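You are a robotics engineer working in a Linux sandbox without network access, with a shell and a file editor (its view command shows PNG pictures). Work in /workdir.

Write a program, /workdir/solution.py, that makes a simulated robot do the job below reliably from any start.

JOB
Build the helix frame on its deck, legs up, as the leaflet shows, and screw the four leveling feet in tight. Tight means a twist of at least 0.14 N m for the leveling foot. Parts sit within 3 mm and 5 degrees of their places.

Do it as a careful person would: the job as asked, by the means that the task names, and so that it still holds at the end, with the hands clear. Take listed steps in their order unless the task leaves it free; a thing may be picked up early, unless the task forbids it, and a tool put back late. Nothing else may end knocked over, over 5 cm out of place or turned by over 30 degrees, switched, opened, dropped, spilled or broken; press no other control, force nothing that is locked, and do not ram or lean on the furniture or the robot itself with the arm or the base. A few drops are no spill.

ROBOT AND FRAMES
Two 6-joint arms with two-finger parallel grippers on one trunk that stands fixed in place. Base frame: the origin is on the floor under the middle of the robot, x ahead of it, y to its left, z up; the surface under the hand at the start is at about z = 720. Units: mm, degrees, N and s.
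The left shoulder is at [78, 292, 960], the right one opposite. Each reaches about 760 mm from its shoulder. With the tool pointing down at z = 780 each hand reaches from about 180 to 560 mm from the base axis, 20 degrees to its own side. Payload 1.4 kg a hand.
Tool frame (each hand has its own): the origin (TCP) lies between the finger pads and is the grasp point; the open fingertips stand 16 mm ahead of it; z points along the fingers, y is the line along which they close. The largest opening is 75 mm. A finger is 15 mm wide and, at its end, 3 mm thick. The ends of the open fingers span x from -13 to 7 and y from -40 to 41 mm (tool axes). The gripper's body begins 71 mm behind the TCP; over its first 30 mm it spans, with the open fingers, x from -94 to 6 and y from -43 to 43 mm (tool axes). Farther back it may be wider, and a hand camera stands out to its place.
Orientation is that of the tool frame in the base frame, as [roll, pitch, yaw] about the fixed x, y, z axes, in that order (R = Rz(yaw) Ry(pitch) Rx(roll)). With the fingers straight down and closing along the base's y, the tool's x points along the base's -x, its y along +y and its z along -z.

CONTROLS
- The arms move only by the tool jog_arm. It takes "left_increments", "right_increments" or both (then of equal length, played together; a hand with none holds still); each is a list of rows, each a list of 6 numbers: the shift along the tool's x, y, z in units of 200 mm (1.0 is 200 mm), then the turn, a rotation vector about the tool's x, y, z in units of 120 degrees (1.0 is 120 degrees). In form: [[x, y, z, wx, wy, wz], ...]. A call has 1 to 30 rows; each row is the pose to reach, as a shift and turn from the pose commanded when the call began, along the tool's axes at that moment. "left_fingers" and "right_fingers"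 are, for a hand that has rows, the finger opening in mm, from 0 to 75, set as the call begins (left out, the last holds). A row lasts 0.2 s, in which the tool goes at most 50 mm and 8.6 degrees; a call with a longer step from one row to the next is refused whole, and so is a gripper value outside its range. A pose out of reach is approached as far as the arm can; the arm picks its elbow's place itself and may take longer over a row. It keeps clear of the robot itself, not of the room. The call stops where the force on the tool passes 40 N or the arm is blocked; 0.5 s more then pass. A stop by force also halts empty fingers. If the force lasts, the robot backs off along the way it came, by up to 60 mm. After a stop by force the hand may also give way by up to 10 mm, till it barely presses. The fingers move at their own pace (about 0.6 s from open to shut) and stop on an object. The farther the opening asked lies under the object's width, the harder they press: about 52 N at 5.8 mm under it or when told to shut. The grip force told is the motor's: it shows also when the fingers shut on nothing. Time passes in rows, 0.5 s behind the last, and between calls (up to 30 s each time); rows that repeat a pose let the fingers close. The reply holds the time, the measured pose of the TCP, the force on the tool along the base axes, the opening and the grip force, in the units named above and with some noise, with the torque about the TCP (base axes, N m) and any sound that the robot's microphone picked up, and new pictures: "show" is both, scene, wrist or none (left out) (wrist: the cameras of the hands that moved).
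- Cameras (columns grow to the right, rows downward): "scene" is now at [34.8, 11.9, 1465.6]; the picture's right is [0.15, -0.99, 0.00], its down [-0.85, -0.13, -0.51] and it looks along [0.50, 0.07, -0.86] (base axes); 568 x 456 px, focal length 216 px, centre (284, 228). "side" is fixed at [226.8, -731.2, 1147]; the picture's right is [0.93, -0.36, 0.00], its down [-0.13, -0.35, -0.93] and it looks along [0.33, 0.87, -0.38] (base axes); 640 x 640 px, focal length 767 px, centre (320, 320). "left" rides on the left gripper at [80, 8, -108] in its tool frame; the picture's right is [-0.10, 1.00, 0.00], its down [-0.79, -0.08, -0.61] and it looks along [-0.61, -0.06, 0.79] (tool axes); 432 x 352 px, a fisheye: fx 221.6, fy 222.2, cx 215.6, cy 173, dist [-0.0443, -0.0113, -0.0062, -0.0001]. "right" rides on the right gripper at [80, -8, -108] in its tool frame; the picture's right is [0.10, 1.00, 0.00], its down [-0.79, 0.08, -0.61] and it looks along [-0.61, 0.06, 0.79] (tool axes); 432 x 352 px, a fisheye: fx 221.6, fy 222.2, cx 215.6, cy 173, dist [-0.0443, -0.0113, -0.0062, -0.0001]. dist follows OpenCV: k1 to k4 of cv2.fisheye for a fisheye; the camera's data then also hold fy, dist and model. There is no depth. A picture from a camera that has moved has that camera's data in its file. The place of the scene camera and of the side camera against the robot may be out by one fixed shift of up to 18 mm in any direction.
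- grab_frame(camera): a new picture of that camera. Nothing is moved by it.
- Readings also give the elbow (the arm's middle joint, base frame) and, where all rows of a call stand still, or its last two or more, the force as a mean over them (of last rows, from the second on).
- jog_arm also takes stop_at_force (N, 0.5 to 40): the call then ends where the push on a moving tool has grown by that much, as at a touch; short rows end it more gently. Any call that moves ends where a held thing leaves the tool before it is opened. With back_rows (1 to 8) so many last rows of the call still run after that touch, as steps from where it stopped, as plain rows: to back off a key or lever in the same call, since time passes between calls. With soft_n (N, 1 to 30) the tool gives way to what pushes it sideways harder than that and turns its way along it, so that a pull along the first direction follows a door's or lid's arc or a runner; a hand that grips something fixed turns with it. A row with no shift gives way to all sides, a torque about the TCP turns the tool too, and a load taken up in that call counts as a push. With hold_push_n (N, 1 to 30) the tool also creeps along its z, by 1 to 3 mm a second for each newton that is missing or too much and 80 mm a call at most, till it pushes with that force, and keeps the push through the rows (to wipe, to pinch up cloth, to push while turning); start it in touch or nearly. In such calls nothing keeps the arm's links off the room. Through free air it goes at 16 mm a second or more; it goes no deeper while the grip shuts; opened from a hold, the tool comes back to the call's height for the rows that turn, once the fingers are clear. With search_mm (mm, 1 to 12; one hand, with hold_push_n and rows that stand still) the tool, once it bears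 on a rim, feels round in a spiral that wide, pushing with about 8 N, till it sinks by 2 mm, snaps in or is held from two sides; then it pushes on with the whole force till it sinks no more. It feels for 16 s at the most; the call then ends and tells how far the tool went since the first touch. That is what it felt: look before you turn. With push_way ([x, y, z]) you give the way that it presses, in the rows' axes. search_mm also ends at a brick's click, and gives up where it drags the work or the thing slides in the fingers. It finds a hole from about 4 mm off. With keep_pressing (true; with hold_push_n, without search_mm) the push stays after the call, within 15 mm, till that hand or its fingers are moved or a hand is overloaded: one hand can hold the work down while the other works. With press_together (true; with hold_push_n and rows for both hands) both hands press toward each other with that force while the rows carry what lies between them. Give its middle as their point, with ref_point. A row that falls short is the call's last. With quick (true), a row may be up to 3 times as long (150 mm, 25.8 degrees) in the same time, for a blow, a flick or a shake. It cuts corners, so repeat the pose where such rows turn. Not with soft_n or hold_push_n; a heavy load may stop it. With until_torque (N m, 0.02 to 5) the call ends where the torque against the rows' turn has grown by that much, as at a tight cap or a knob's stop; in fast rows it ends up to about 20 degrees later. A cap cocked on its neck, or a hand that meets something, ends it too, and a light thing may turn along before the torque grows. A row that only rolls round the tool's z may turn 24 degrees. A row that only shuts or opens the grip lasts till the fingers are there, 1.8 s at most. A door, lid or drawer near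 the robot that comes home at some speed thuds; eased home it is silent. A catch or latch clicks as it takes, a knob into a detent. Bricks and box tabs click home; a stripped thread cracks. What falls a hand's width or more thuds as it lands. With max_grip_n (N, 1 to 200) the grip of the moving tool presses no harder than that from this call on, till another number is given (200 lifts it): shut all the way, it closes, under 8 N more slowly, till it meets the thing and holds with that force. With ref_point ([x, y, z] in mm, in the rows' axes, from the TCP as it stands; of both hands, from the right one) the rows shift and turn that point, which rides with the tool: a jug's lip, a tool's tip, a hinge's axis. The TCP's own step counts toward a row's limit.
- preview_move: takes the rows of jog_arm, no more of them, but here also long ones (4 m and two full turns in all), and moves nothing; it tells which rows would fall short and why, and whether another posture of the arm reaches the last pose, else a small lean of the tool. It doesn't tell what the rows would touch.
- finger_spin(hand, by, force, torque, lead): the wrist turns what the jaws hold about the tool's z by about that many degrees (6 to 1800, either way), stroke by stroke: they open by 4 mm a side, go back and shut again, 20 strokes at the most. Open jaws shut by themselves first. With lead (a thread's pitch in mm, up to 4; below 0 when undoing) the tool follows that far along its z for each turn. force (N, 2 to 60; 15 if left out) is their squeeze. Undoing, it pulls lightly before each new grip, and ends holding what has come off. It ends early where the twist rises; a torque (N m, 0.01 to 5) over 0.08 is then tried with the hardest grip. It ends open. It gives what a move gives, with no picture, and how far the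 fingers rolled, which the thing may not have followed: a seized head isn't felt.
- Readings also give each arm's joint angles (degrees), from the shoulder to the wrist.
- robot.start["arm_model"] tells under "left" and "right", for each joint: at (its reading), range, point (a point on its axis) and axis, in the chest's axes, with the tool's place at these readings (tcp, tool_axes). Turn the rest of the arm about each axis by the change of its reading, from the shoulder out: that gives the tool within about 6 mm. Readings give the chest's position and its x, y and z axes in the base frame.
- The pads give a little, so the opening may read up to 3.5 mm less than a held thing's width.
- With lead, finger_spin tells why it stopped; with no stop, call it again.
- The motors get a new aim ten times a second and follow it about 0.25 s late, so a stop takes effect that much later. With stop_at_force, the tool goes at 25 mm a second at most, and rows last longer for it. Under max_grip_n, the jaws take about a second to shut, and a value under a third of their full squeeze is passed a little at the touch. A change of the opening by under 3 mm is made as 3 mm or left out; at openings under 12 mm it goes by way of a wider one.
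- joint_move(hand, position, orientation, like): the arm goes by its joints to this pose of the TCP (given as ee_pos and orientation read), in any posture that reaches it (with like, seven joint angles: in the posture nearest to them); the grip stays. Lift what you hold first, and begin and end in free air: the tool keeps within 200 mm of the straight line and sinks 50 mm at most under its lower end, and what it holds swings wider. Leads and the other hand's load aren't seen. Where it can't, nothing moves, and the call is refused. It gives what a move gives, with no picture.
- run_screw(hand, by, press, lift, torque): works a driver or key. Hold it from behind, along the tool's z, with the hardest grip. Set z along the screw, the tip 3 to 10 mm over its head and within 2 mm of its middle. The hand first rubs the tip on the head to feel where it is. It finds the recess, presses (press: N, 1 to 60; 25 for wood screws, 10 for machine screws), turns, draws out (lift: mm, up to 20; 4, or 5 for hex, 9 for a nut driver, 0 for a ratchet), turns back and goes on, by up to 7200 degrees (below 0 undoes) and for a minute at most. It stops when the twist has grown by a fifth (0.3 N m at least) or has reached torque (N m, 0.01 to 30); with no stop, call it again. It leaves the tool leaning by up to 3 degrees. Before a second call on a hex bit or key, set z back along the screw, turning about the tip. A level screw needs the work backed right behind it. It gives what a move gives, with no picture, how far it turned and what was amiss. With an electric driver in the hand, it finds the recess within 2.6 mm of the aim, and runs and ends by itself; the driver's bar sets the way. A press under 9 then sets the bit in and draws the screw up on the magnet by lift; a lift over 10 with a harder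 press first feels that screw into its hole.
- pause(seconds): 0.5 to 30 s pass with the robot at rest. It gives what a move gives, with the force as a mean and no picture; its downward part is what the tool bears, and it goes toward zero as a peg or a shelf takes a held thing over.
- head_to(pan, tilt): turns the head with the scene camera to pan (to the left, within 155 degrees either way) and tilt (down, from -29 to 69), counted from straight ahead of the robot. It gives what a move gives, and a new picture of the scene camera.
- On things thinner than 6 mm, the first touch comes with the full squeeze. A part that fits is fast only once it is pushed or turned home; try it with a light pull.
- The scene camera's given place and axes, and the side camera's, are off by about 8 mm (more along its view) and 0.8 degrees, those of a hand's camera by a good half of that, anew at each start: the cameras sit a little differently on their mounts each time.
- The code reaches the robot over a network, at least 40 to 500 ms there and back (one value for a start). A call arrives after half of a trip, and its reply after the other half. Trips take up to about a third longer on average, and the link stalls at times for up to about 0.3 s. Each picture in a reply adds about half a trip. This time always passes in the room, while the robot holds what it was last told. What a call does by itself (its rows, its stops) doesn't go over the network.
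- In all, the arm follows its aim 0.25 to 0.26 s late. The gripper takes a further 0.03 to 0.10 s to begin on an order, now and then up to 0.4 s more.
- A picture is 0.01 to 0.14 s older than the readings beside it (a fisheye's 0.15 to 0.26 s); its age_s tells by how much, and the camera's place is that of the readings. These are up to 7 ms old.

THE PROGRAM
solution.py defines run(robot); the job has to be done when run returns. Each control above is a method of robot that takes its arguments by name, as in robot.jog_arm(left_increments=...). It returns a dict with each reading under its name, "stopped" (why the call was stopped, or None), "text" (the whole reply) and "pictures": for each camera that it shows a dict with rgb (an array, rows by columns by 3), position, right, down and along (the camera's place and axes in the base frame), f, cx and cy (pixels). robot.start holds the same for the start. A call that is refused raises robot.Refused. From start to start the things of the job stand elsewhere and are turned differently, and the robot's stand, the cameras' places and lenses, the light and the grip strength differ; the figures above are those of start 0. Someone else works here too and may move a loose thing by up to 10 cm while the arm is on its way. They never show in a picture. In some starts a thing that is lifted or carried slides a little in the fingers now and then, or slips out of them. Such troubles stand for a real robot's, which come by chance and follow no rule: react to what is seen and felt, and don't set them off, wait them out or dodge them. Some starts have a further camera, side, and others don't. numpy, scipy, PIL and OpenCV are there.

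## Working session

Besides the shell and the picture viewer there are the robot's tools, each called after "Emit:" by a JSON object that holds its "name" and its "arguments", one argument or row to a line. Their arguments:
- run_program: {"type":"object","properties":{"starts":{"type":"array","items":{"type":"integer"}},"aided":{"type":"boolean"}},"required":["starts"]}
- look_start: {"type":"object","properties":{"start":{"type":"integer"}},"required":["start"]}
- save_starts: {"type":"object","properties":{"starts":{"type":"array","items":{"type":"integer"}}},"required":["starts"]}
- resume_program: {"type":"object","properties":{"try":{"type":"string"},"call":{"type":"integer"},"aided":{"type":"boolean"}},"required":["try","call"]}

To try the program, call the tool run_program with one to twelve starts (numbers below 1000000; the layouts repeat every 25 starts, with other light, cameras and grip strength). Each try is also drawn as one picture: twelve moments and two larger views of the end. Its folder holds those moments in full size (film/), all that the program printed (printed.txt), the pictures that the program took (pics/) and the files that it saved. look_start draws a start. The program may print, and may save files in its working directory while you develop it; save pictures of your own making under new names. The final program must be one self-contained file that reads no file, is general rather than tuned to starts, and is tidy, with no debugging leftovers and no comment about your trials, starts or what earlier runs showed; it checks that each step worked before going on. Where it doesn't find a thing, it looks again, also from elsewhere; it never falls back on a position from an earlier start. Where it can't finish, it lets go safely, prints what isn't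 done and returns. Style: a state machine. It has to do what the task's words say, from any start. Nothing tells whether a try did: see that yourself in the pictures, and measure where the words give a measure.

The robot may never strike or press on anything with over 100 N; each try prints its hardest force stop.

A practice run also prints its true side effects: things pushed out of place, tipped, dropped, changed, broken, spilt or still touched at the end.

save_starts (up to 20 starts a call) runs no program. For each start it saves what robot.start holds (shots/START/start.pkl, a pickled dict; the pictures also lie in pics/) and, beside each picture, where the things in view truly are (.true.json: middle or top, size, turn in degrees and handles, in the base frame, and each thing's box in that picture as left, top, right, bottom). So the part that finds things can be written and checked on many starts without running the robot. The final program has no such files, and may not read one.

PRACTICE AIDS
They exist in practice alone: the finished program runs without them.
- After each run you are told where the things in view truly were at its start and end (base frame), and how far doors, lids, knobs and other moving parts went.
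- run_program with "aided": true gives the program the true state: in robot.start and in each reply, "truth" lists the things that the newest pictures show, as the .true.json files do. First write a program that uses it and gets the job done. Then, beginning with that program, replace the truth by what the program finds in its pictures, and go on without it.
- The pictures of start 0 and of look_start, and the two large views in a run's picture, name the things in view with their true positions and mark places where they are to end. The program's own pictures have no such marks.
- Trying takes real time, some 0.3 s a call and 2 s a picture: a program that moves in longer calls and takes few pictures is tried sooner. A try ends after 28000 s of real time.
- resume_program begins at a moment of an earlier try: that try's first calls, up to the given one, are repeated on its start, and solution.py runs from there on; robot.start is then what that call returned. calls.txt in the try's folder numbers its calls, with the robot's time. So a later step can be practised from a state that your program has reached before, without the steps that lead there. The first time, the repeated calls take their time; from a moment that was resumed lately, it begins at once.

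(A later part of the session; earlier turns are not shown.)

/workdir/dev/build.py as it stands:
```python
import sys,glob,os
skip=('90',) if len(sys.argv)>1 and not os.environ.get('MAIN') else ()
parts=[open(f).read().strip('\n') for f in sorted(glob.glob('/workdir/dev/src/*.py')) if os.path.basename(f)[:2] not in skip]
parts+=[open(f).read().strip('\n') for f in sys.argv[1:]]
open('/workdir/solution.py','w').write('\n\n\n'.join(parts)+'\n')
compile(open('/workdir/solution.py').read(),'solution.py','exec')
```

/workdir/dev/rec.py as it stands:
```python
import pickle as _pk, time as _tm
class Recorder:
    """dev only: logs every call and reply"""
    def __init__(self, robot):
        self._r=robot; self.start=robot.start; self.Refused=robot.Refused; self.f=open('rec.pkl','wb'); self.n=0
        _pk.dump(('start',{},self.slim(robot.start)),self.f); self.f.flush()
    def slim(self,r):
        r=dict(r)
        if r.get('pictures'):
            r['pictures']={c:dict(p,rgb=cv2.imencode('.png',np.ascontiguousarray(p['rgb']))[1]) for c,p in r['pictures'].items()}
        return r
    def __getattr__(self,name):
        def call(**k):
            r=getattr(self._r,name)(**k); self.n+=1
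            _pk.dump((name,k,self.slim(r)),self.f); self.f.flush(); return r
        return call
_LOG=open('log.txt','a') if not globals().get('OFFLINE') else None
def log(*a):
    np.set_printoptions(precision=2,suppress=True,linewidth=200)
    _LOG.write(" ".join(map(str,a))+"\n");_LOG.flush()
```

```bash
cd /workdir/runs; awk '$1>=76 && $1<=126' 018_start6/log.txt | grep -v -E "choose|carry_on" | cut -c1-200 | head -42
```

```text
76 look r  W ok 0.87/771 inn [0.1 -0.4 -0.3 -0.0 0.2 -0.2]
78 look l  W ok 0.92/520 inn [2.0 1.1 1.3 -0.0 0.0 0.2]
79 look l  W ok 0.91/815 inn [-0.9 0.9 -0.2 0.3 0.4 0.0]
81 look r  W ok 0.91/451 inn [-1.0 1.3 0.5 0.0 0.2 -0.3]
83 look l  W ok 0.92/772 inn [0.4 0.1 0.3 0.0 -0.0 0.1]
84 look l  W ok 0.91/619 inn [-0.4 -0.6 -0.1 -0.1 -0.0 -0.2]
85 look l  W ok 0.87/701 inn [0.8 -0.1 -0.7 0.0 -0.1 0.0]
85   examine long joist False [351.0 85.5 754.4]
86 look l  W ok 0.92/799 inn [-1.2 -0.1 -0.1 -0.1 -0.1 -0.1]
87 look l  W ok 0.91/623 inn [-0.3 -0.4 -0.1 -0.1 -0.0 -0.2]
88 look l  W ok 0.88/706 inn [0.7 0.1 -0.7 -0.0 -0.0 0.1]
88   examine long joist False [351.0 85.5 754.4]
88 == take t=272 cpu=47 tries=2.25 long joist left seat 1 stop 1 passed False score 16.3 grasp 138 w9.0 [0.0 0.0 -1.0 -20.0 0.0 -10.0] axis [0.0 0.0 1.0]
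89 look l   ok 0.92/852 inn [0.4 -0.7 0.7 -0.2 0.1 0.1] | long joist 1.00/106 d[-1.2 -0.1 -0.0 -0.0 0.0 -0.0] T est-true [1.5 -0.3 0.5] z751 tilt 0/0
90 look l   ok 0.86/598 inn [0.5 -0.2 0.6 0.1 0.2 0.1] | long joist 0.60/39 d[-0.0 0.0 -0.0 0.0 -0.0 -0.0] T est-true [1.5 -0.3 0.5] z751 tilt 0/0
92   clasp True 8.4 err [-0.2 0.6 1.3 -0.1 0.0 0.2]
93 == bring t=292 cpu=47 tries=2.5 
95 look r  W ok 0.91/477 inn [0.4 -0.7 0.3 -0.1 0.3 0.1]
96 look l +  ok 0.88/502 inn [0.5 0.9 -0.8 -0.1 -0.1 0.3] | long joist 0.77/182 d[1.3 0.1 0.6 0.1 0.3 -0.0] T est-true [-0.1 0.3 0.0] z815 tilt 1/1
96 == seat t=299 cpu=48 tries=2.5 
99 look l +  ok 0.61/245 inn [-0.9 1.0 0.6 0.1 -0.3 -0.2] | long joist 0.31/60 d[0.0 0.0 0.0 0.0 0.0 0.0] T est-true [0.0 -0.4 1.5] z769 tilt 6/0
99   misfit [-1.4 3.1 25.3 -1.4 2.7 24.8] F [-1.0 -1.4 4.5]
101 look l   ok 0.62/209 inn [-0.3 0.4 -0.4 0.0 0.0 0.0]
101   misfit [1.9 5.3 19.4 1.9 4.7 18.4] F [-3.3 2.0 2.5]
102   misfit [2.1 5.3 18.2 2.1 4.9 16.8] F [-2.6 0.8 8.1]
103   misfit [0.7 3.5 17.6 0.7 3.1 17.1] F [-3.4 0.5 9.3]
105 look l +  ok 0.60/230 inn [0.6 -0.7 -0.7 -0.1 -0.1 0.0] | long joist 0.36/66 d[0.0 0.0 0.0 0.0 0.0 0.0] T est-true [-0.0 -0.6 2.2] z764 tilt 6/0
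106   misfit [0.5 -2.3 18.1 0.5 -1.8 17.7] F [-1.1 -1.5 5.6]
108   misfit [-1.0 -2.0 17.8 -1.0 -1.9 17.9] F [-1.6 1.2 5.7]
109   misfit [0.1 -0.7 17.8 0.1 -0.6 17.8] F [-2.5 1.1 6.7]
111 look l +  ok 0.62/242 inn [-0.1 0.2 -0.5 -0.1 -0.1 0.1] | long joist 0.40/74 d[0.2 -0.2 1.2 0.0 0.4 0.4] T est-true [-0.0 -0.2 3.2] z765 tilt 6/1
112   misfit [-1.8 -1.0 19.0 -1.8 -0.9 18.9] F [-1.7 -0.3 7.7]
114   misfit [-0.9 0.0 19.0 -0.9 0.2 19.4] F [-1.1 0.7 7.1]
115   misfit [-2.7 -2.2 18.7 -2.7 -2.0 19.5] F [-1.7 -0.7 7.8]
117 look l +  ok 0.65/260 inn [-0.3 0.6 -0.3 0.1 -0.2 -0.0] | long joist 0.42/79 d[0.2 -0.0 0.1 0.0 0.2 0.2] T est-true [-0.4 -1.0 3.1] z767 tilt 7/0
118   misfit [-1.3 0.5 18.7 -1.2 0.8 19.1] F [-2.9 2.5 8.0]
120 look l +  ok 0.62/238 inn [-0.1 -0.1 1.1 0.0 -0.0 -0.1] | long joist 0.40/70 d[0.0 0.0 0.0 0.0 0.0 0.0] T est-true [-0.1 -1.1 2.5] z763 tilt 6/1
120   misfit [-1.3 0.4 19.8 -1.3 1.0 20.3] F [-2.9 2.5 8.0]
121 PRINT the long joist didn't go home
121 == bring t=390 cpu=51 tries=3.75 
124 look r  W ok 0.81/436 inn [0.2 -2.3 -0.8 0.3 0.1 0.0]
125 look l + W ok 0.59/327 inn [-1.2 0.6 -1.1 -0.1 -0.1 -0.1] | long joist 0.77/167 d[2.9 0.2 -3.8 0.0 6.8 -0.5] T est-true [0.5 -0.6 0.2] z809 tilt 6/6 vs [71]
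```

```bash
cd /workdir/dev; wc -l src/*.py; ls /workdir/runs | tail -15; cat mk.sh; cat sub.py
```

```text
   122 src/10_geom.py
   112 src/20_shape.py
   143 src/25_parts.py
   248 src/30_view.py
    95 src/40_kin.py
   258 src/50_world.py
    70 src/55_survey.py
   138 src/60_arm.py
    37 src/62_relief.py
   150 src/63_feet.py
    74 src/64_wood.py
   368 src/65_plan.py
    49 src/70_screw.py
   690 src/90_job.py
  2554 total
016_start72
016_start75
017_start0
018_start0
018_start11
018_start12
018_start14
018_start16
018_start17
018_start18
018_start2
018_start22
018_start4
018_start6
018_start8
cd /workdir/dev; MAIN=1 python3 build.py rec.py spy.py "$@"
def sub(f,a,b,n=1):
    f='/workdir/dev/'+f;s=open(f).read();assert s.count(a)>=1,(f,a);open(f,'w').write(s.replace(a,b,n))
def cut(f,a,b,new):
    f='/workdir/dev/'+f;s=open(f).read();i=s.index(a);j=s.index(b,i);open(f,'w').write(s[:i]+new+s[j:])
```

```bash
cd /workdir/dev; cat src/90_job.py
```

```text
# ---------------------------------------------------------------- the job

IN_BERTH = {"long joist": (3, 0.6, 0.3, 0.5, 0.1, 0.3), "cross joist": (3, 0.6, 0.3, 0.5, 0.1, 0.3),
            "leg": (1.5, 1.5, 0.3, 1, 1, 1.5)}
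IN_SEAT = {"long joist": (0.3, 0.3, 0.2, 0.3, 0.1, 0.1), "cross joist": (0.3, 0.3, 0.2, 0.3, 0.1, 0.1),
           "leg": (0.8, 0.8, 0.3, 0.6, 0.6, 1)}
ASTRAY = (3, 3, 6, 2, 2, 2)
BEARINGS = {"long joist": [(-60, 0, -47), (60, 0, -47)], "cross joist": [(-105, 0, -40), (105, 0, -40)],
            "leg": [(0, 0, -LEG_HEIGHT)], "foot": [(0, 0, -HEAD / 2 - STUD)]}
PROBES = np.array([(x, y, 0) for x in np.arange(-5, 5.1, 0.5) for y in np.arange(-5, 5.1, 0.5)])
PATIENCE = 18  # setbacks with one part after which the job is given up


def ledges(name, seat):
    """The heights over its seat at which a part may catch on its way down, with the offset that gets it past each."""
    outward = np.sign(KINDS[name].seats[seat][:3, 3]) * (1, 1, 0)
    if name == "long joist":
        return [(32, 3.5 * outward)] * bool(outward.any()) + [(7, 0 * outward)]
    if name == "cross joist":
        return [(40, 0.7 * outward), (32, 0.7 * outward), (20, 0 * outward)]
    if name == "leg":
        return [(40, -2.5 * outward), (32, 1.0 * outward)]
    return [(7, 0 * outward)]


def change(before, after):
    """The greater of the shift in mm and the turn in degrees between two poses."""
    return max(map(norm, gap(before, after).reshape(2, 3)))


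class Setback(Exception):
    """Something went wrong; the job goes on with the given state."""

    def __init__(self, trouble, state):
        super().__init__(trouble)
        self.state = state


class Job:
    """A state machine: each state is a method that returns the next one, or raises a Setback."""

    def __init__(self, robot):
        self.robot, self.world = robot, World(robot.start)
        self.planner = Planner(self.world)
        self.arms = {hand: Arm(robot, self.world, hand) for hand in HANDS}
        self.part = self.route = self.turner = None
        self.eyes = []  # the hands whose cameras are on the work
        self.blanks = []  # poses at which something only looked like a missing part
        self.tries = self.pulls = 0
        self.world.items = [
            Item("deck", DECK, "deck", np.eye(4)), Item("rack", JOIST_RACK, "joist rack", np.eye(4)),
            Item("rack", LEG_RACK, "leg rack", np.eye(4)), *(Item("leg", LEG, "leg rack", berth) for berth in LEG_BERTHS),
            *(Item(name, KINDS[name].shape, "joist rack", berth) for name, berth in JOIST_BERTHS),
            *(Item("foot", FOOT, "leg rack", shift(0, 60, 15), lost=True) for _ in POCKETS)]

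    def run(self):
        state, ends = self.begin, iter((self.give_up, self.finish))
        while state:
            try:
                state = state()
            except Exception as trouble:
                print(trouble)
                self.tries += 1
                state = getattr(trouble, "state", self.recover) if self.tries < PATIENCE else next(ends, self.report)

    # ------------------------------------------------------------ moving and holding

    def travel(self, hand, goal, opening=None, show=False):
        arm = self.arms[hand]
        stops = [stop + arm.droop for stop in self.planner.way(hand, goal, opening or arm.opening)[0]]
        stopped = arm.play([*np.repeat(stops, 2, axis=0), stops[-1]], fingers=opening, show=show)["stopped"]
        self.check_grip(hand)
        if stopped:
            raise Setback(f"the {hand} arm met something on its way", self.recover)
        if not arm.sure:
            arm.jump(stops[-1])

    def park(self, hand, *rivals):
        """Takes a hand aside, to where it leaves room for the other hand, also at the poses rivals."""
        goal = self.planner.haven(hand, [self.world.tool(other(hand)), *rivals])
        if change(self.arms[hand].tool, goal) > 30:
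            self.travel(hand, goal)

    def approach(self, hand, goal, opening=None):
        self.park(other(hand), goal)
        self.travel(hand, goal, opening, True)
        self.eyes = [hand]

    def clasp(self, hand, grasp):
        """Shuts the fingers on the part, and tells whether they hold it."""
        arm, part, kind = self.arms[hand], self.part, KINDS[self.part.kind]
        arm.grip(0, max_grip_n=45 if part.kind == "foot" else 200)
        if not (-3.5 < arm.opening - kind.widths[grasp] < 2.5 if kind.widths[grasp] else arm.opening > 5):
            return False
        self.world.attach(part, hand)
        off = inv(kind.grasps[grasp]) @ inv(part.pose)
        part.pose = inv(kind.grasps[grasp] @ twist(np.r_[off[:3, 3], rotvec(off[:3, :3])] * (1, 0, 1, 0, 1, 0)))
        part.seat, part.width, part.failures = None, arm.opening, collections.Counter()
        return True

    def check_grip(self, hand):
        part = self.world.held(hand)
        if part and abs(self.arms[hand].opening - part.width) > 3.5:
            self.lose(part)
            raise Setback(f"the {part.kind} has slipped out of the fingers", self.recover)

    def leave(self, part):
        """Notes that a part now lies loose where it is thought to be."""
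        place = self.world.pose(part)
        self.world.attach(part, min(BASES, key=lambda base: norm(gap(self.world.frame(base), place)[:3])))
        part.seat, part.shunned, part.failures = None, 0.0, collections.Counter()

    def lose(self, part):
        self.leave(part)
        part.lost, part.searches, part.astray, part.shape = True, 0, True, part.shape.astray

    def put(self, pose):
        """Lowers the held part to a pose, lets go and draws back."""
        part = self.part
        arm = self.arms[part.parent]
        arm.settle(pose @ inv(part.pose), 4)
        arm.grip(part.width + 14)
        self.leave(part)
        arm.slide(shift(z=KINDS[part.kind].lift) @ arm.tool)

    def leg_in(self, seat):
        return next(leg for leg in self.world.parts("leg") if leg.seat == seat)

    def seat_pose(self, part, place):
        """Where a part is to be, in the deck's frame."""
        pose = KINDS[part.kind].places[place] @ part.like
        if part.kind == "foot":
            pose[:2, 3] = self.leg_in(place).pose[:2, 3]
        return pose

    def misfit(self, part, seat):
        """How far the points on which a part bears are from their places, along the deck's axes."""
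        pose = inv(self.world.frame("deck")) @ self.world.pose(part)
        return carry(pose, BEARINGS[part.kind]) - carry(self.seat_pose(part, seat), BEARINGS[part.kind])

    def is_seated(self, part):
        return part.seat is not None and (part.turned > 0 or abs(self.misfit(part, part.seat)).max() < 4)

    # ------------------------------------------------------------ looking

    def view(self, camera):
        pictures = (self.arms[camera].reply.pop("pictures", None) if camera in HANDS else None) or {}
        return self.world.view({"pictures": pictures} if camera in pictures else self.robot.grab_frame(camera=camera), camera)

    def look(self, hands, free=None, wide=False):
        views = [self.view(hand) for hand in hands]
        fit = self.world.measure(views, free, wide)
        return self.world.accept(fit if fit.sound or wide else self.world.measure(views, free, True))

    def look_at(self, point, far, views=(), hand=None):
        """Looks at a point from another side than these views do."""
        hand = hand or HANDS[int(point[1] < 60)]
        earlier = lengthen(np.array([-EZ, *(view.pose[:3, 3] - point for view in views)]))

        def favour(sights):
            return 0.25 * np.degrees(np.arccos((sights @ earlier.T).max(1).clip(0.77, 1)))

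        self.park(other(hand))
        goal = self.planner.vantage(hand, point, far, favour, [self.world.tool(other(hand))])
        self.approach(hand, self.arms[hand].tool if goal is None else goal, None if self.world.held(hand) else 75)
        return self.look([hand], wide=True)

    def watch(self):
        """Has the free hand look from the side at the part that the other is about to lower."""
        part, kind = self.part, KINDS[self.part.kind]
        tool, hand = self.arms[part.parent].tool, other(part.parent)
        point = carry(self.world.pose(part), part.shape.skin.mean(0)) - kind.lift / 2 * EZ
        goal = self.planner.vantage(hand, point, 190 if part.kind == "foot" else 260, lambda sights: 16 * abs(sights @ tool[:3, 1]),
                                    [tool, shift(z=-kind.lift) @ tool, shift(z=-kind.lift / 2) @ tool])
        if goal is not None:
            self.travel(hand, goal, 75, True)
            self.eyes += [hand] * bool(self.look([hand], wide=True).sound)

    def refit(self, part, tight, loose, starts=()):
        """Looks at a part, and takes it to be off by more than tight only where that fits clearly better."""
        world, views, before = self.world, [self.view(hand) for hand in self.eyes], part.pose
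        fit = world.measure(views, {part: tight})
        for count, part.pose in enumerate([before, *starts]):
            if not fit.sound or fit.share[part] < 0.6 or count == 0 and len(views) > 1:
                rival = world.measure(views, {part: loose}, True)
                if rival.sound and (not fit.sound or rival.amount[part] > 1.04 * fit.amount[part] + 4):
                    fit = rival
        part.pose = before
        return world.accept(fit)

    def move(self, part, pose):
        """Gives a part a new pose; a foot keeps its turn about its own axis."""
        if part.kind == "foot":
            pose = rigid(aligned(self.world.pose(part), pose[:3, 2])[:3, :3], pose[:3, 3])
        part.pose = inv(self.world.frame(part.parent)) @ pose

    def refit_foot(self, foot, views, *doubts):
        """Fits a foot with each of these doubts of place and axis, and tells whether it is there."""
        best = None, 0.45
        for spread, swing in doubts:
            found = fit_known_foot(views, self.world.pose(foot), spread, swing)
            if found[1] > best[1] + 0.1:
                best = found
        if best[0] is not None:
            self.move(foot, best[0])
        return best[0] is not None

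    def sight(self, part):
        """Looks at a part that stands or lies free, and tells whether it is still there."""
        if part.kind == "foot":
            fit = self.look(self.eyes)
        else:
            fit = self.refit(part, (IN_BERTH if part.seat is None else IN_SEAT)[part.kind], ASTRAY)
        if not fit.sound:
            raise Setback("things are not where they were", self.survey)
        if part.kind == "foot":
            return self.refit_foot(part, fit.views, (1.0, 1.0), (2.5, 3.0 * len(fit.views)))
        return fit.share[part] > 0.45

    def check_hold(self, thorough):
        """Measures how the part lies in the fingers. Returns the fit, and whether the part was seen."""
        part = self.part
        if part.kind == "foot":
            fit = self.look(self.eyes, {self.leg_in(self.route.stop): IN_SEAT["leg"]})
            return fit, self.refit_foot(part, fit.views, *[(1.0, 2.5), (4.0, 12.0)][:1 + thorough])
        across = abs(part.pose[1, :3])
        slid = np.r_[(0.4 if part.kind == "leg" else 1, 0.4, 0.8) * (1 - across), 0.5 * across]
        if thorough:
            fit = self.refit(part, 0.25 + slid, 0.25 + 8 * slid, [turn(y=pivot) @ part.pose for pivot in (12, -12, 25, -25)])
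        else:
            fit = self.look(self.eyes, {part: 0.25 + slid})
        return fit, fit.share[part] > 0.4

    def check_work(self, thorough):
        """Measures how the part lies in the fingers, and where the deck is."""
        if not self.check_hold(thorough)[0].sound:
            raise Setback("the deck is not where it was", self.survey)

    def sweep(self, centre, radius):
        """Views that show each spot of the table round a point from several sides."""
        relief = self.planner.relief()
        spots = SPOTS - relief.above(SPOTS)[:, None] * EZ
        spots = spots[(np.linalg.norm((spots - centre)[:, :2], axis=1) < radius) & (spots[:, 2] < TABLE + 60)
                      & (spots[:, 0] > self.planner.edge) & (spots[:, 0] < 720) & (abs(spots[:, 1]) < 640)]
        nearness = np.exp(-distance.cdist(spots, spots, "sqeuclidean") / 2 / 70 ** 2)
        wanted, views = np.full(len(spots), 3), []
        while len(views) < radius / 40 and wanted.sum() > 0.15 * len(spots):
            at = (nearness @ wanted ** 2).argmax()
            views += self.look_at(spots[at] + 12 * EZ, 270, views).views
            view, eye = views[-1], views[-1].pose[:3, 3]
            seen = view.clear(view.pixels(spots), view.open) & relief.shows(eye, spots) & (np.linalg.norm(spots - eye, axis=1) < 380)
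            wanted = np.maximum(wanted - (seen | (nearness[at] > 0.7)), 0)
        return views

    def examine(self, part, pose):
        """Takes three close looks, and tells whether the part lies near this pose."""
        views, middle, relief = [], carry(pose, part.shape.boxes[0].mean(0)), self.planner.relief([part])
        for _ in range(3):
            views += self.look_at(middle, 170 if part.kind == "foot" else 240, views).views
        if part.kind == "foot":
            pose, score = fit_lying_foot(views, relief, middle, (10, 5, 2.5)) if part.astray else fit_known_foot(views, pose, 3.0, 8.0)
        elif part.astray:
            pose, score = find_wood(self.world, part, views, relief, middle, 40)[0]
        else:
            pose, score, _ = fit_wood(self.world, part, views, pose, ASTRAY)
        if score > LIKELY:
            self.move(part, pose)
        return score > LIKELY

    def find(self, name):
        """Looks over the table, more widely each time, round where a missing part was last thought to be."""
        world = self.world
        missing = [part for part in world.parts(name) if part.lost]
        first = min(missing, key=lambda part: part.searches)
        centre, radius = carry(world.pose(first), first.shape.skin.mean(0)), min(190 + 80 * first.searches, 430)
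        for part in missing:
            part.searches += norm(gap(world.pose(part), world.pose(first))[:3]) < 100
        views, relief, doubtful = self.sweep(centre, radius), self.planner.relief(), 0
        found = find_feet(views, relief, centre, radius) if name == "foot" else find_wood(world, first, views, relief, centre, radius)
        for pose, score in found:
            rivals = [world.pose(part) for part in world.parts(name) if not part.lost] + self.blanks * bool(score < SURE)
            if not missing or score < POSSIBLE or doubtful > 3 or any(norm(gap(pose, rival)[:3]) < 22 for rival in rivals):
                continue
            part = min(missing, key=lambda part: norm(gap(world.pose(part), pose)[:3]))
            if score > SURE and name == "foot":
                self.move(part, pose)
            elif not self.examine(part, pose):
                self.blanks, doubtful = self.blanks + [pose], doubtful + 1
                continue
            part.lost, part.sure = False, True
< truncated lines 291-381 >
... return self.draw_deck

    def choose(self):
        """Decides what comes next, in the leaflet's order."""
        world = self.world
        self.tries += 0.25
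        name = next((name for name in KINDS if world.free_seats(name)), None)
        if name is None or self.tries > PATIENCE:
            return self.give_up if name else self.finish
        parts, seats = [part for part in world.parts(name) if not part.done], world.free_seats(name)
        missing, known = [part for part in parts if part.lost], [part for part in parts if not part.lost]
        for self.part in known:
            if not self.part.sure:
                return self.study
            if self.is_seated(self.part) and self.part.seat == self.part.target:
                return self.screw if name == "foot" else self.tick
        begun = [part for part in known if part.target in seats
                 and (name != "foot" or part.parent in HANDS or part.seat is not None)]
        route = None
        if begun:
            route = self.planner.next_route(begun[:1], [begun[0].target])
        elif known and all(part.searches > 1 for part in missing):
            route = self.planner.next_route(known, seats)
        if route:
            self.route, self.part, route.part.target = route, route.part, route.seat
            return self.carry_on if route.part.parent in HANDS else self.take
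        if any(part.searches < 5 for part in missing):
            self.part = missing[0]
            return self.search
        for part in known:
            part.sure = False
        self.tries += 4
        raise Setback(f"no {name} can be taken", self.survey)

    def take(self):
        world, route, part = self.world, self.route, self.part
        arm, kind = self.arms[route.hand], KINDS[part.kind]

        def goal():
            return world.pose(part) @ kind.grasps[route.grasp]

        planned = goal()
        self.approach(arm.hand, shift(z=kind.lift) @ planned, kind.openings[route.grasp])
        if not self.sight(part) or change(planned, goal()) > 9:
            raise self.miss(f"the {part.kind} lies otherwise than thought")
        arm.settle(goal(), show=True)
        self.look(self.eyes, {} if part.kind == "foot" else {part: np.array(IN_BERTH[part.kind]) / 2})
        off = norm(gap(arm.tool, goal())[:3])
        if off > 1.8 and arm.reach(goal(), 2.5, 2) > 4.5 or not self.clasp(arm.hand, route.grasp):
            arm.grip(kind.openings[route.grasp])
            arm.slide(shift(z=kind.lift) @ arm.tool)
            raise self.miss(f"the fingers missed the {part.kind}")
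        arm.slide(shift(z=kind.lift) @ arm.tool, 6)
        self.check_grip(arm.hand)
        return self.carry_on if route.stop is None else self.choose

    def miss(self, trouble):
        """The setback of a failed take: the part is to be looked at again, and taken in another way."""
        part, grasps = self.part, KINDS[self.part.kind].grasps
        unlike = np.linalg.norm((grasps - grasps[self.route.grasp]) * (2, 2, 2, 0.04), axis=(1, 2))
        part.sure, part.shunned = False, part.shunned + 6 * np.exp(-unlike ** 2 / 2)
        return Setback(trouble, self.choose)

    def carry_on(self):
        return self.lay_down if self.route.stop is None else self.hand_over if self.route.passed else self.bring

    def lay_down(self):
        """Lays the held part down in an open spot."""
        part, pose = self.part, self.planner.clearing(self.part)
        self.approach(part.parent, shift(z=KINDS[part.kind].lift) @ pose @ inv(part.pose))
        self.look(self.eyes)
        self.put(pose)
        part.sure, part.astray, part.shape = False, True, part.shape.astray
        return self.choose

    def hand_over(self):
        """Passes the held part to the other hand."""
        world, part, kind = self.world, self.part, KINDS[self.part.kind]
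        giver, taker = self.arms[part.parent], self.arms[other(part.parent)]
        meeting, grasp = self.planner.meeting(part, self.route.stop)
        part.failures[True] += 1
        if meeting is None:
            raise Setback(f"the {part.kind} can't be handed over", self.choose)

        def goal(back):
            return world.pose(part) @ kind.grasps[grasp] @ shift(z=-back)

        def break_off(trouble):
            taker.slide(taker.tool @ shift(z=-STAND_OFF - carry(inv(goal(0)), taker.tool[:3, 3])[2]))
            self.check_grip(giver.hand)
            return Setback(trouble, self.choose)

        self.park(taker.hand, meeting)
        self.travel(giver.hand, meeting)
        giver.settle(meeting)
        self.check_grip(giver.hand)
        planned, opening = goal(0), kind.openings[grasp] + 6
        self.travel(taker.hand, goal(STAND_OFF), opening, True)
        self.eyes = [taker.hand] + [giver.hand] * (part.kind != "foot")
        for back, doubt in ((28, 2.5), (0, 1.0)):
            world.loosen((taker.hand, "play"), doubt * np.array([1, 1, 1, 0.2, 0.2, 0.2]))
            if not self.check_hold(True)[1] or change(planned, goal(0)) > 20 or world.room(taker.hand, goal(0)) < 0:
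                raise break_off(f"the other hand doesn't see the {part.kind} where it should be")
            taker.reach(goal(back), 2.5, 2, show=back > 0)
        if not self.clasp(taker.hand, grasp):
            taker.grip(opening)
            raise break_off(f"the other hand missed the {part.kind}")
        giver.grip(giver.opening + PARTING + 1)
        giver.slide(giver.tool @ shift(z=-STAND_OFF))
        self.check_grip(taker.hand)
        self.park(giver.hand)
        return self.choose

    def bring(self):
        """Carries the part to just over its stop, and measures how it lies in the fingers."""
        part, kind, stop = self.part, KINDS[self.part.kind], self.route.stop
        part.astray, part.shape = False, kind.shape
        part.like, before = kind.turns[self.planner.puts_held(part, stop, self.planner.relief()).argmax()], part.pose
        self.approach(part.parent, self.over_seat(np.zeros(3), kind.lift))
        self.watch()
        self.check_work(True)
        if change(before, part.pose) > 6:
            raise Setback(f"the {part.kind} has slid in the fingers", self.choose)
        if stop < len(kind.seats):
            return self.seat
        self.put(shift(z=-1.5) @ self.world.frame("deck") @ self.seat_pose(part, stop))
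        return self.choose

    def seat(self):
        """Lowers the part, feeling its way past each ledge on which it may catch."""
        part = self.part
        arm, steps = self.arms[part.parent], ledges(part.kind, self.route.stop)
        arm.reach(self.over_seat(steps[0][1], steps[0][0] + 10), 2.5, 2, show=True)
        self.check_work(False)
        home = all(self.pass_ledge(level, offset) for level, offset in steps)
        if home:
            self.shake(arm.line(self.over_seat(np.zeros(3), -6), 2.5))
        self.world.loosen("deck", (1.5, 1.5, 0.4))
        self.check_hold(part.kind == "foot")
        if home and self.height() < max(3.5, 0.4 * steps[-1][0]):
            return self.let_go
        arm.slide(shift(z=KINDS[part.kind].lift - self.height()) @ arm.tool, 4)
        self.check_grip(arm.hand)
        part.failures[False] += 1
        raise Setback(f"the {part.kind} didn't go home", self.choose)

    def over_seat(self, offset, height, yaw=0.0):
        """The tool's pose at which the held part is this far beside and above its stop."""
        place = shift(*offset + height * EZ) @ self.seat_pose(self.part, self.route.stop) @ turn(z=yaw)
        return self.world.frame("deck") @ place @ inv(self.part.pose)

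    def height(self):
        return self.misfit(self.part, self.route.stop)[:, 2].max()

    def shake(self, poses):
        arm = self.arms[self.part.parent]
        poses = poses + poses[-1:] * (len(poses) % 2)
        arm.play(arm.shaken(poses + poses[-1:], [1.6] * len(poses) + [0]))
        self.check_grip(arm.hand)

    def pass_ledge(self, level, offset):
        """Goes down past a ledge: straight, then rubbing in a spiral or hopping to where the opening is likeliest."""
        part, seat = self.part, self.route.stop
        arm = self.arms[part.parent]
        if self.height() > level + 12:
            arm.reach(self.over_seat(offset, level + 9), 2.5, 2, show=True)
            self.look([arm.hand])
        if self.height() > level - 4:
            self.shake([self.over_seat(offset, h) for h in np.arange(min(self.height(), level + 5), level - 8.1, -1.1)])
        chances = np.exp(-(PROBES ** 2).sum(1) / 6)
        aim = bias = np.zeros(3)
        for attempt in range(8):
            top = self.height()
            if top < level - 3.5:
                return True
            if attempt % 3 == 0 and part.kind != "foot":
                turns = zip(np.linspace(2, 5, 23), np.arange(23) * 0.8 + attempt)
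                self.shake([self.over_seat(offset + radius * np.array([math.cos(a), math.sin(a), 0]), top - 3.5, 0.6 * math.sin(2.3 * a))
                            for radius, a in turns] + [self.over_seat(offset, h) for h in np.linspace(top - 4, level - 8, 5)])
                continue
            landed = self.misfit(part, seat).mean(0) * (1, 1, 0) - offset
            chances = chances * (1 - 0.7 * np.exp(-((PROBES - landed) ** 2).sum(1) / 2.5))
            bias, aim = np.clip(bias + 0.3 * (aim - landed), -3, 3), PROBES[chances.argmax()]
            arm.settle(self.over_seat(offset + aim + bias, top + 5), show=attempt % 3 == 1)
            if attempt % 3 == 1:
                self.world.loosen("deck", (1.5, 1.5, 0.4))
                self.check_work(False)
            self.shake([self.over_seat(offset + aim + bias, h) for h in np.arange(top + 4, level - 7.1, -1.1)])
        return self.height() < level - 3.5

    def let_go(self):
        """Opens the fingers, draws back and checks that the part stands in its seat."""
        part, kind, seat = self.part, KINDS[self.part.kind], self.route.stop
        arm = self.arms[part.parent]
        arm.relax()
        arm.grip(part.width + 16)
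        self.leave(part)
        part.parent, part.pose, part.seat, part.sure = "deck", self.seat_pose(part, seat), seat, False
        arm.slide(shift(z=kind.lift) @ arm.tool, show=True)
        self.world.loosen("deck", (1, 1, 0.3))
        part.sure = self.sight(part) and self.is_seated(part)
        return self.choose

    def tick(self):
        part = self.part
        if part.kind.endswith("joist"):
            part.pose = self.seat_pose(part, part.seat)
        part.done, self.tries = True, 0
        print(f"{part.kind} {part.seat + 1} is in place")
        return self.choose

    # ------------------------------------------------------------ screwing

    def screw(self):
        """Brings a hand over a foot that stands in its leg."""
        foot = self.part
        foot.pose = self.seat_pose(foot, foot.seat)
        hand, tilt, yaws = self.planner.stroke(foot)
        if hand is None:
            raise Setback("no hand can turn the foot", self.survey)
        self.turner = Turner(self.arms[hand], foot, self.leg_in(foot.seat), tilt, yaws)
        self.approach(hand, self.turner.tool(40), 50)
        if not self.look(self.eyes, {self.turner.leg: IN_SEAT["leg"]}).sound:
            raise Setback("the deck is not where it was", self.survey)
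        self.arms[hand].settle(self.turner.tool(6))
        return self.spin

    def regrip(self, yaw, force):
        turner, arm = self.turner, self.turner.arm
        turner.go_back(yaw)
        self.world.loosen("deck", (1, 1, 0.3))
        self.look(self.eyes, {turner.leg: np.array(IN_SEAT["leg"]) / 2})
        if norm(gap(arm.tool, turner.tool())[:3]) > 2:
            arm.reach(turner.tool(), 2, 2)
        arm.grip(0, max_grip_n=force)
        self.wind(0)

    def wind(self, by):
        turner = self.turner
        if by:
            turner.turn(by)
        if not turner.grips:
            turner.release()
            turner.arm.slide(shift(z=45) @ turner.arm.tool)
            self.world.loosen("deck", (4, 4, 1))
            turner.foot.sure = False
            raise Setback("the fingers are off the foot", self.choose)

    def spin(self):
        """One stroke with a light grip, which slips when the foot is snug; near the thread's end in small steps."""
        turner, foot, snug = self.turner, self.part, False
        if foot.turned > 2.5 * TURNS:
            raise Setback("the foot doesn't get tight", self.give_up)
        self.regrip(turner.yaws[0], 15)
        while turner.yaw > turner.yaws[-1] + 6 and not snug:
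            by = min(np.clip(TURNS - 100 - foot.turned, 12, 120), turner.yaw - turner.yaws[-1])
            self.wind(by)
            snug = turner.strain > 0.11 + 0.003 * turner.tilt
            turner.idling += [turner.twist] * bool(not snug and foot.turned < TURNS - 60)
        turner.release()
        return self.tighten if snug or foot.turned > TURNS + 60 else self.spin

    def tighten(self):
        """Turns on with a hard grip, in steps that the wrist's give takes up, till the twist is ample."""
        turner, foot, felt = self.turner, self.part, 0.0
        self.regrip(turner.yaws[len(turner.yaws) // 4], 55)
        last, floor = max(turner.yaw - 40, turner.yaws[-1]), 0.15 + 0.002 * turner.tilt
        while turner.yaw > last and felt < 0.45:
            self.wind(2.5)
            felt = felt + turner.strain - floor if turner.strain > floor else 0.0
        turner.release()
        if felt < 0.45:
            return self.spin
        turner.arm.slide(shift(z=45) @ turner.arm.tool, show=True)
        foot.pose = shift(z=-THREAD) @ self.seat_pose(foot, foot.seat)
        self.world.loosen("deck", (3, 3, 1))
        if not (self.sight(foot) and foot.turned > TURNS - 150):
            if not self.examine(foot, self.world.pose(foot)):
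                foot.sure = False
                raise Setback("the foot is not in its leg", self.choose)
            if self.misfit(foot, foot.seat)[0, 2] > 2.0 - THREAD:
                raise Setback("the foot is stiff, but not down", self.screw)
        return self.tick

    # ------------------------------------------------------------ mishaps and the end

    def recover(self):
        """Lifts the hands clear and looks everything over again."""
        for hand, arm in self.arms.items():
            if arm.tool[2, 3] < 930:
                arm.slide(shift(z=50) @ arm.tool, fingers=None if self.world.held(hand) else max(arm.opening, 30))
        return self.survey

    def give_up(self):
        if any(self.world.held(hand) for hand in HANDS):
            self.lay_down()
        return self.finish

    def finish(self):
        for hand in HANDS:
            self.park(hand)
        return self.report

    def report(self):
        undone = ", ".join(f"{len(seats)} x {name}" for name in KINDS if (seats := self.world.free_seats(name)))
        print(f"not done: {undone}" if undone else "the frame is built and its feet are tight")


def run(robot):
    Job(robot).run()
```

```bash
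cd /workdir/dev; sed -n 288,385p src/90_job.py; cat src/64_wood.py src/62_relief.py
```

```text
                self.blanks, doubtful = self.blanks + [pose], doubtful + 1
                continue
            part.lost, part.sure = False, True
            missing.remove(part)

    # ------------------------------------------------------------ finding things

    def begin(self):
        for hand, arm in self.arms.items():
            arm.jump(self.world.readings(hand, PARKS[hand]))
        return self.survey

    def survey(self):
        """Finds the deck and both racks, first from the head and then from each hand."""
        world, planner = self.world, self.planner
        for hand in HANDS:
            self.park(hand)
        view = self.view("scene")
        for base in BASES:
            items = [item for item in world.items if item.parent == base and not item.lost and item.kind != "foot"]
            pose, score = locate(view, base, items)
            if score < 0.3 and planner.edge is None:
                raise Setback(f"the {base} is not in sight", self.turn_head)
            if base == "deck" and abs(wrap(yaw_of(pose) - yaw_of(world.frame(base)))) > 90:
                pose = pose @ turn(z=180)
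            world.place(base, pose if score > 0.3 else world.frame(base), (14, 14, 2))
        world.accept(world.measure([view]))
        if planner.edge is None:
            planner.edge = table_edge(view, world.frame("deck"))
        planner.fences = fences(world.frame("deck"), world.frame("joist rack")) if not self.pulls else planner.fences
        for hand, base, offset in (("left", "deck", (-40, 110, 20)), ("left", "joist rack", (-40, -60, 40)),
                                   ("right", "deck", (-40, -130, 20))):
            if not self.look_at(world.frame(base)[:3, 3] + offset, 300, hand=hand).sound:
                raise Setback(f"the {hand} hand doesn't see the {base} where the head does", self.turn_head)
        return self.choose if self.part else self.take_stock

    def turn_head(self):
        pan, tilt = self.robot.start["head pan, tilt"]
        side = (-1) ** int(self.tries)
        self.world.read(self.robot.head_to(pan=pan + 12 * side, tilt=min(tilt + 5 * side, 68)))
        return self.survey

    def take_stock(self):
        if any(foot.lost for foot in self.world.parts("foot")):
            self.find("foot")
        return self.draw_deck

    def search(self):
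        self.find(self.part.kind)
        return self.choose

    def study(self):
        """Makes sure of a part whose pose is in doubt."""
        part = self.part
        part.sure = self.examine(part, self.world.pose(part))
        if not part.sure:
            self.lose(part)
            raise Setback(f"the {part.kind} is not where it was", self.choose)
        return self.choose

    # ------------------------------------------------------------ building

    def draw_deck(self):
        """Pulls the deck by one of its brackets to where the arms reach all of it."""
        world, planner = self.world, self.planner
        way, relief = planner.pull(), planner.relief()
        if norm(way) < 25 + 10 * self.pulls or self.pulls > 2:
            return self.choose
        grasps = np.array([down((i * x, j * y, 38), yaw + flip, tilt) for i in (1, -1) for j in (1, -1)
                           for x, y, yaw in ((101, 89, 90), (119, 71, 0)) for flip in (0, 180) for tilt in range(-20, 41, 10)])
        tools, beyond = world.frame("deck") @ grasps, way + np.clip(way / 2, -5, 5)
        scores = {hand: np.minimum(planner.ease(hand, tools, 28, relief, 50), world.room(hand, shift(*beyond) @ tools))
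                  - 0.02 * tools[:, 0, 3] + 8 * -tools[:, 2, 2] for hand in HANDS}
        hand = max(HANDS, key=lambda side: scores[side].max())
        arm, grasp = self.arms[hand], grasps[scores[hand].argmax()]
        self.approach(hand, shift(z=50) @ world.frame("deck") @ grasp, 28)
        if not self.look([hand], wide=True).sound:
            raise Setback("the deck is not where it was", self.survey)
        self.pulls += 1
        arm.settle(world.frame("deck") @ grasp)
        arm.grip(0, max_grip_n=200)
        if abs(arm.opening - JOIST_WIDTH) < 3:
            start, hold = arm.tool, inv(arm.tool) @ world.frame("deck")
            lever = (start[:3, 3] - world.frame("deck")[:3, 3])[1]
            aside = shift(y=beyond[1]) @ start
            line = arm.line(aside, 4) + arm.line(nudge(start, np.r_[beyond, 0, 0, -0.022 * lever]), 5, aside)
            arm.play(arm.shaken(line, 1.0))
            arm.relax()
            world.place("deck", arm.tool @ hold, (5, 5, 1.5))
        arm.grip(28)
        arm.slide(shift(z=70) @ arm.tool, show=True)
        if not self.look([hand], wide=True).sound:
            raise Setback("the deck is not where it was pulled to", self.survey)
        return self.draw_deck

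    def choose(self):
        """Decides what comes next, in the leaflet's order."""
        world = self.world
# ---------------------------------------------------------------- finding a stray joist or leg

def stray_wood(world, part, views):
    """Copies of these views that show the odds for pale wood where no other is known to be. That tells its colours."""
    blocks = [carry(world.pose(item), block) for item in world.items if item is not part and not item.lost and item.kind != "foot"
              for block in item.shape.blocks if np.ptp(block[:, 2]) > 10 or item.kind == "long joist"]
    pieces = [np.vstack(ends) for block in blocks for ends in itertools.pairwise(np.linspace(block[:4], block[4:], 9))]
    counts, strays = collections.defaultdict(lambda: np.zeros((2, 32, 32, 16))), [copy.copy(view) for view in views]
    for view in strays:
        known = np.zeros(view.open.shape, np.uint8)
        for piece in pieces:
            if (carry(inv(view.pose), piece)[:, 2] > 0).all():
                cv2.fillConvexPoly(known, cv2.convexHull(np.rint(view.pixels(piece)).astype(np.int32)), 1)
        red, green, blue = np.log(view.image + 6).transpose(2, 0, 1)
        view.tones = np.clip([50 * (red - green) + 6, 22 * (red - blue) + 4, 6 * green - 18], 0, [[[31]], [[31]], [[15]]]).astype(int)
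        spots = view.on_level(np.indices(known.shape)[::-1].transpose(1, 2, 0), TABLE)
        view.usable = view.open & ~ndimage.binary_dilation(known, iterations=2) & (np.linalg.norm(spots - view.pose[:3, 3], axis=-1) < 520)
        for count, mask in zip(counts[view.camera], (view.open & ndimage.binary_erosion(known, iterations=2), view.usable)):
            np.add.at(count, tuple(view.tones[:, mask]), 1)
    for view in strays:
        wood, rest = (ndimage.gaussian_filter(count, 0.7) / (count.sum() + 1) for count in counts[view.camera])
        odds = ((wood - rest - 5e-5) / (wood + rest + 5e-5))[tuple(view.tones)].astype(np.float32)
        view.odds = cv2.GaussianBlur(cv2.medianBlur(odds, 3), (0, 0), 0.7)
        view.image = np.dstack([100 + 14 * view.odds] * 3)
        view.odds = view.odds * view.usable
    return strays


def fit_wood(world, part, views, pose, sigma):
    """The pose near the given one at which a joist or leg best fits these views, its score and the weight of evidence."""
    eyes = [inv(view.pose) for view in views]
    others = [(item.shape, world.pose(item)) for item in world.items if item is not part and not item.lost]
    middle = shift(*part.shape.boxes[0].mean(0))

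    def place(x):
        return pose @ middle @ twist(x) @ inv(middle)

    def layout(x):
        return [[(part.shape, eye @ place(x), 1.0), *((shape, eye @ at, 0.0) for shape, at in others)] for eye in eyes]

    fit = Fit(views, layout, sigma).search(reach=16, seeds=3)
    share, amount = fit.support()
    return place(fit.x), 1.5 * share * min(1.0, amount / 60), sum((t.trust * t.good * t.quality).sum() for _, t in fit.traces)


def find_wood(world, part, views, relief, centre, radius):
    """Poses and scores, best first, of a joist or leg that covers pale wood where none is known to be, near a point."""
    strays, rng, (low, high) = stray_wood(world, part, views), np.random.default_rng(0), part.shape.boxes[0]
    size = high - low
    along = size == size.max()
    body = np.stack(np.meshgrid(*[np.linspace(-0.42, 0.42, 1 + int(n ** 0.5 / 1.5)) * n for n in size]), -1).reshape(-1, 3)

    def odds(points):
        return np.array([view.sample(view.pixels(points), view.odds) for view in strays])

    def rate(poses):
        points = carry_all(poses, body)
        areas = [abs(lengthen(view.pose[:3, 3] - poses[:, :3, 3])[:, None] @ poses[:, :3, :3])[:, 0] @ (size.min() / size) for view in views]
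        gaps = relief.above(points, -4)
        return (odds(points).mean(2) * areas).sum(0) - 0.03 * (gaps.min(1) - 8).clip(0) + 0.03 * gaps.clip(None, 0).mean(1)

    spots = np.r_[centre[:2], TABLE] + rng.uniform((-radius, -radius, 4), (radius, radius, 80), (60000, 3))
    spots = spots[np.argsort(0.01 * abs(relief.above(spots) - 10) - odds(spots).sum(0))[:600]]
    found = []
    for lie in (np.eye(4), turn(x=90)):
        poses = np.array([planar(*spot, yaw) @ lie for spot in spots for yaw in rng.uniform(0, 180, 5)])
        for scale, kept in ((1.0, 50), (1.0, 30), (0.6, 20), (0.4, 20), (0.25, 20), (0, 1)):
            poses = np.repeat(poses[np.argsort(-rate(poses))[:kept]], 30, axis=0)
            noise = rng.normal(size=(2, len(poses), 3)) * scale * (np.arange(len(poses)) % 30 > 0)[:, None]
            poses[:, :3, 3] += (poses[:, :3, :3] @ (noise[0] * (4 + size / 12))[..., None])[..., 0]
            poses[:, :3, :3] = poses[:, :3, :3] @ Rotation.from_rotvec(noise[1] * (8 / size.max() + 0.04 + 0.2 * along)).as_matrix()
        found += [fit_wood(world, part, strays + views, poses[0] @ turn(x=flip) @ shift(*-(low + high) / 2), np.r_[5, 5, 5, 3 + 9 * along])
                  for flip in (0, 180)]
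    return [entry[:2] for entry in sorted(found, key=lambda entry: -entry[2])]
# ---------------------------------------------------------------- obstacles

class Relief:
    """The height of whatever stands on each spot of the table."""

    LOW, CELL, SIZE = np.array([-100.0, -850.0]), 2.0, (550, 850)

    def __init__(self, blocks):
        self.heights = np.full(self.SIZE, TABLE, np.float32)
        self.widened = {0: self.heights}
        for block in sorted(blocks, key=lambda block: block[:, 2].max()):
            outline = np.rint((block[:, 1::-1] - self.LOW[::-1]) * 16 / self.CELL).astype(np.int32)
            cv2.fillConvexPoly(self.heights, cv2.convexHull(outline), float(block[:, 2].max()), shift=4)

    def above(self, points, margin=0):
        """How high each point is over the things under it, these being widened by margin."""
        if margin not in self.widened:
            disc = cv2.getStructuringElement(cv2.MORPH_ELLIPSE, (2 * round(abs(margin) / self.CELL) + 1,) * 2)
            self.widened[margin] = (cv2.dilate if margin > 0 else cv2.erode)(self.heights, disc)
        cell = np.clip(np.rint((points[..., :2] - self.LOW) / self.CELL), 0, np.array(self.SIZE) - 1).astype(int)
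        return points[..., 2] - self.widened[margin][cell[..., 0], cell[..., 1]]

    def shows(self, eyes, points):
        """Whether nothing stands between eyes and what lies just over these points."""
        rays = eyes - points
        shares = np.geomspace(0.05, 0.7, 24).reshape(-1, *[1] * rays.ndim)
        return self.above(points + 12 * EZ + shares * rays).min(0) > 0


def fences(deck, joist_rack):
    """Blocks that keep the hands off the robot's own plate, shoulders and neck, the leaflet behind the deck and the wall."""
    back = carry(deck, DECK.blocks[0])[:, 0].max() + 28
    left = carry(joist_rack, JOIST_RACK.blocks[0])[:, 1].max() + 90
    boxes = [box((-100, 145), span(0, 820), (TABLE, 865)), box((-100, 1000), (max(left, 440), 850), (TABLE, 1500))]
    boxes += [box((-100, 120), span(y, 120), (TABLE, 1050)) for y in (-300, 300)] + [box((-100, 100), span(0, 240), (TABLE, 1500))]
    boxes += [box((back + 0.4 * h, 1000), span(deck[1, 3] - 30, 520), (TABLE, TABLE + h + 20)) for h in range(0, 280, 20)]
    return [corners(block) for block in boxes]
```

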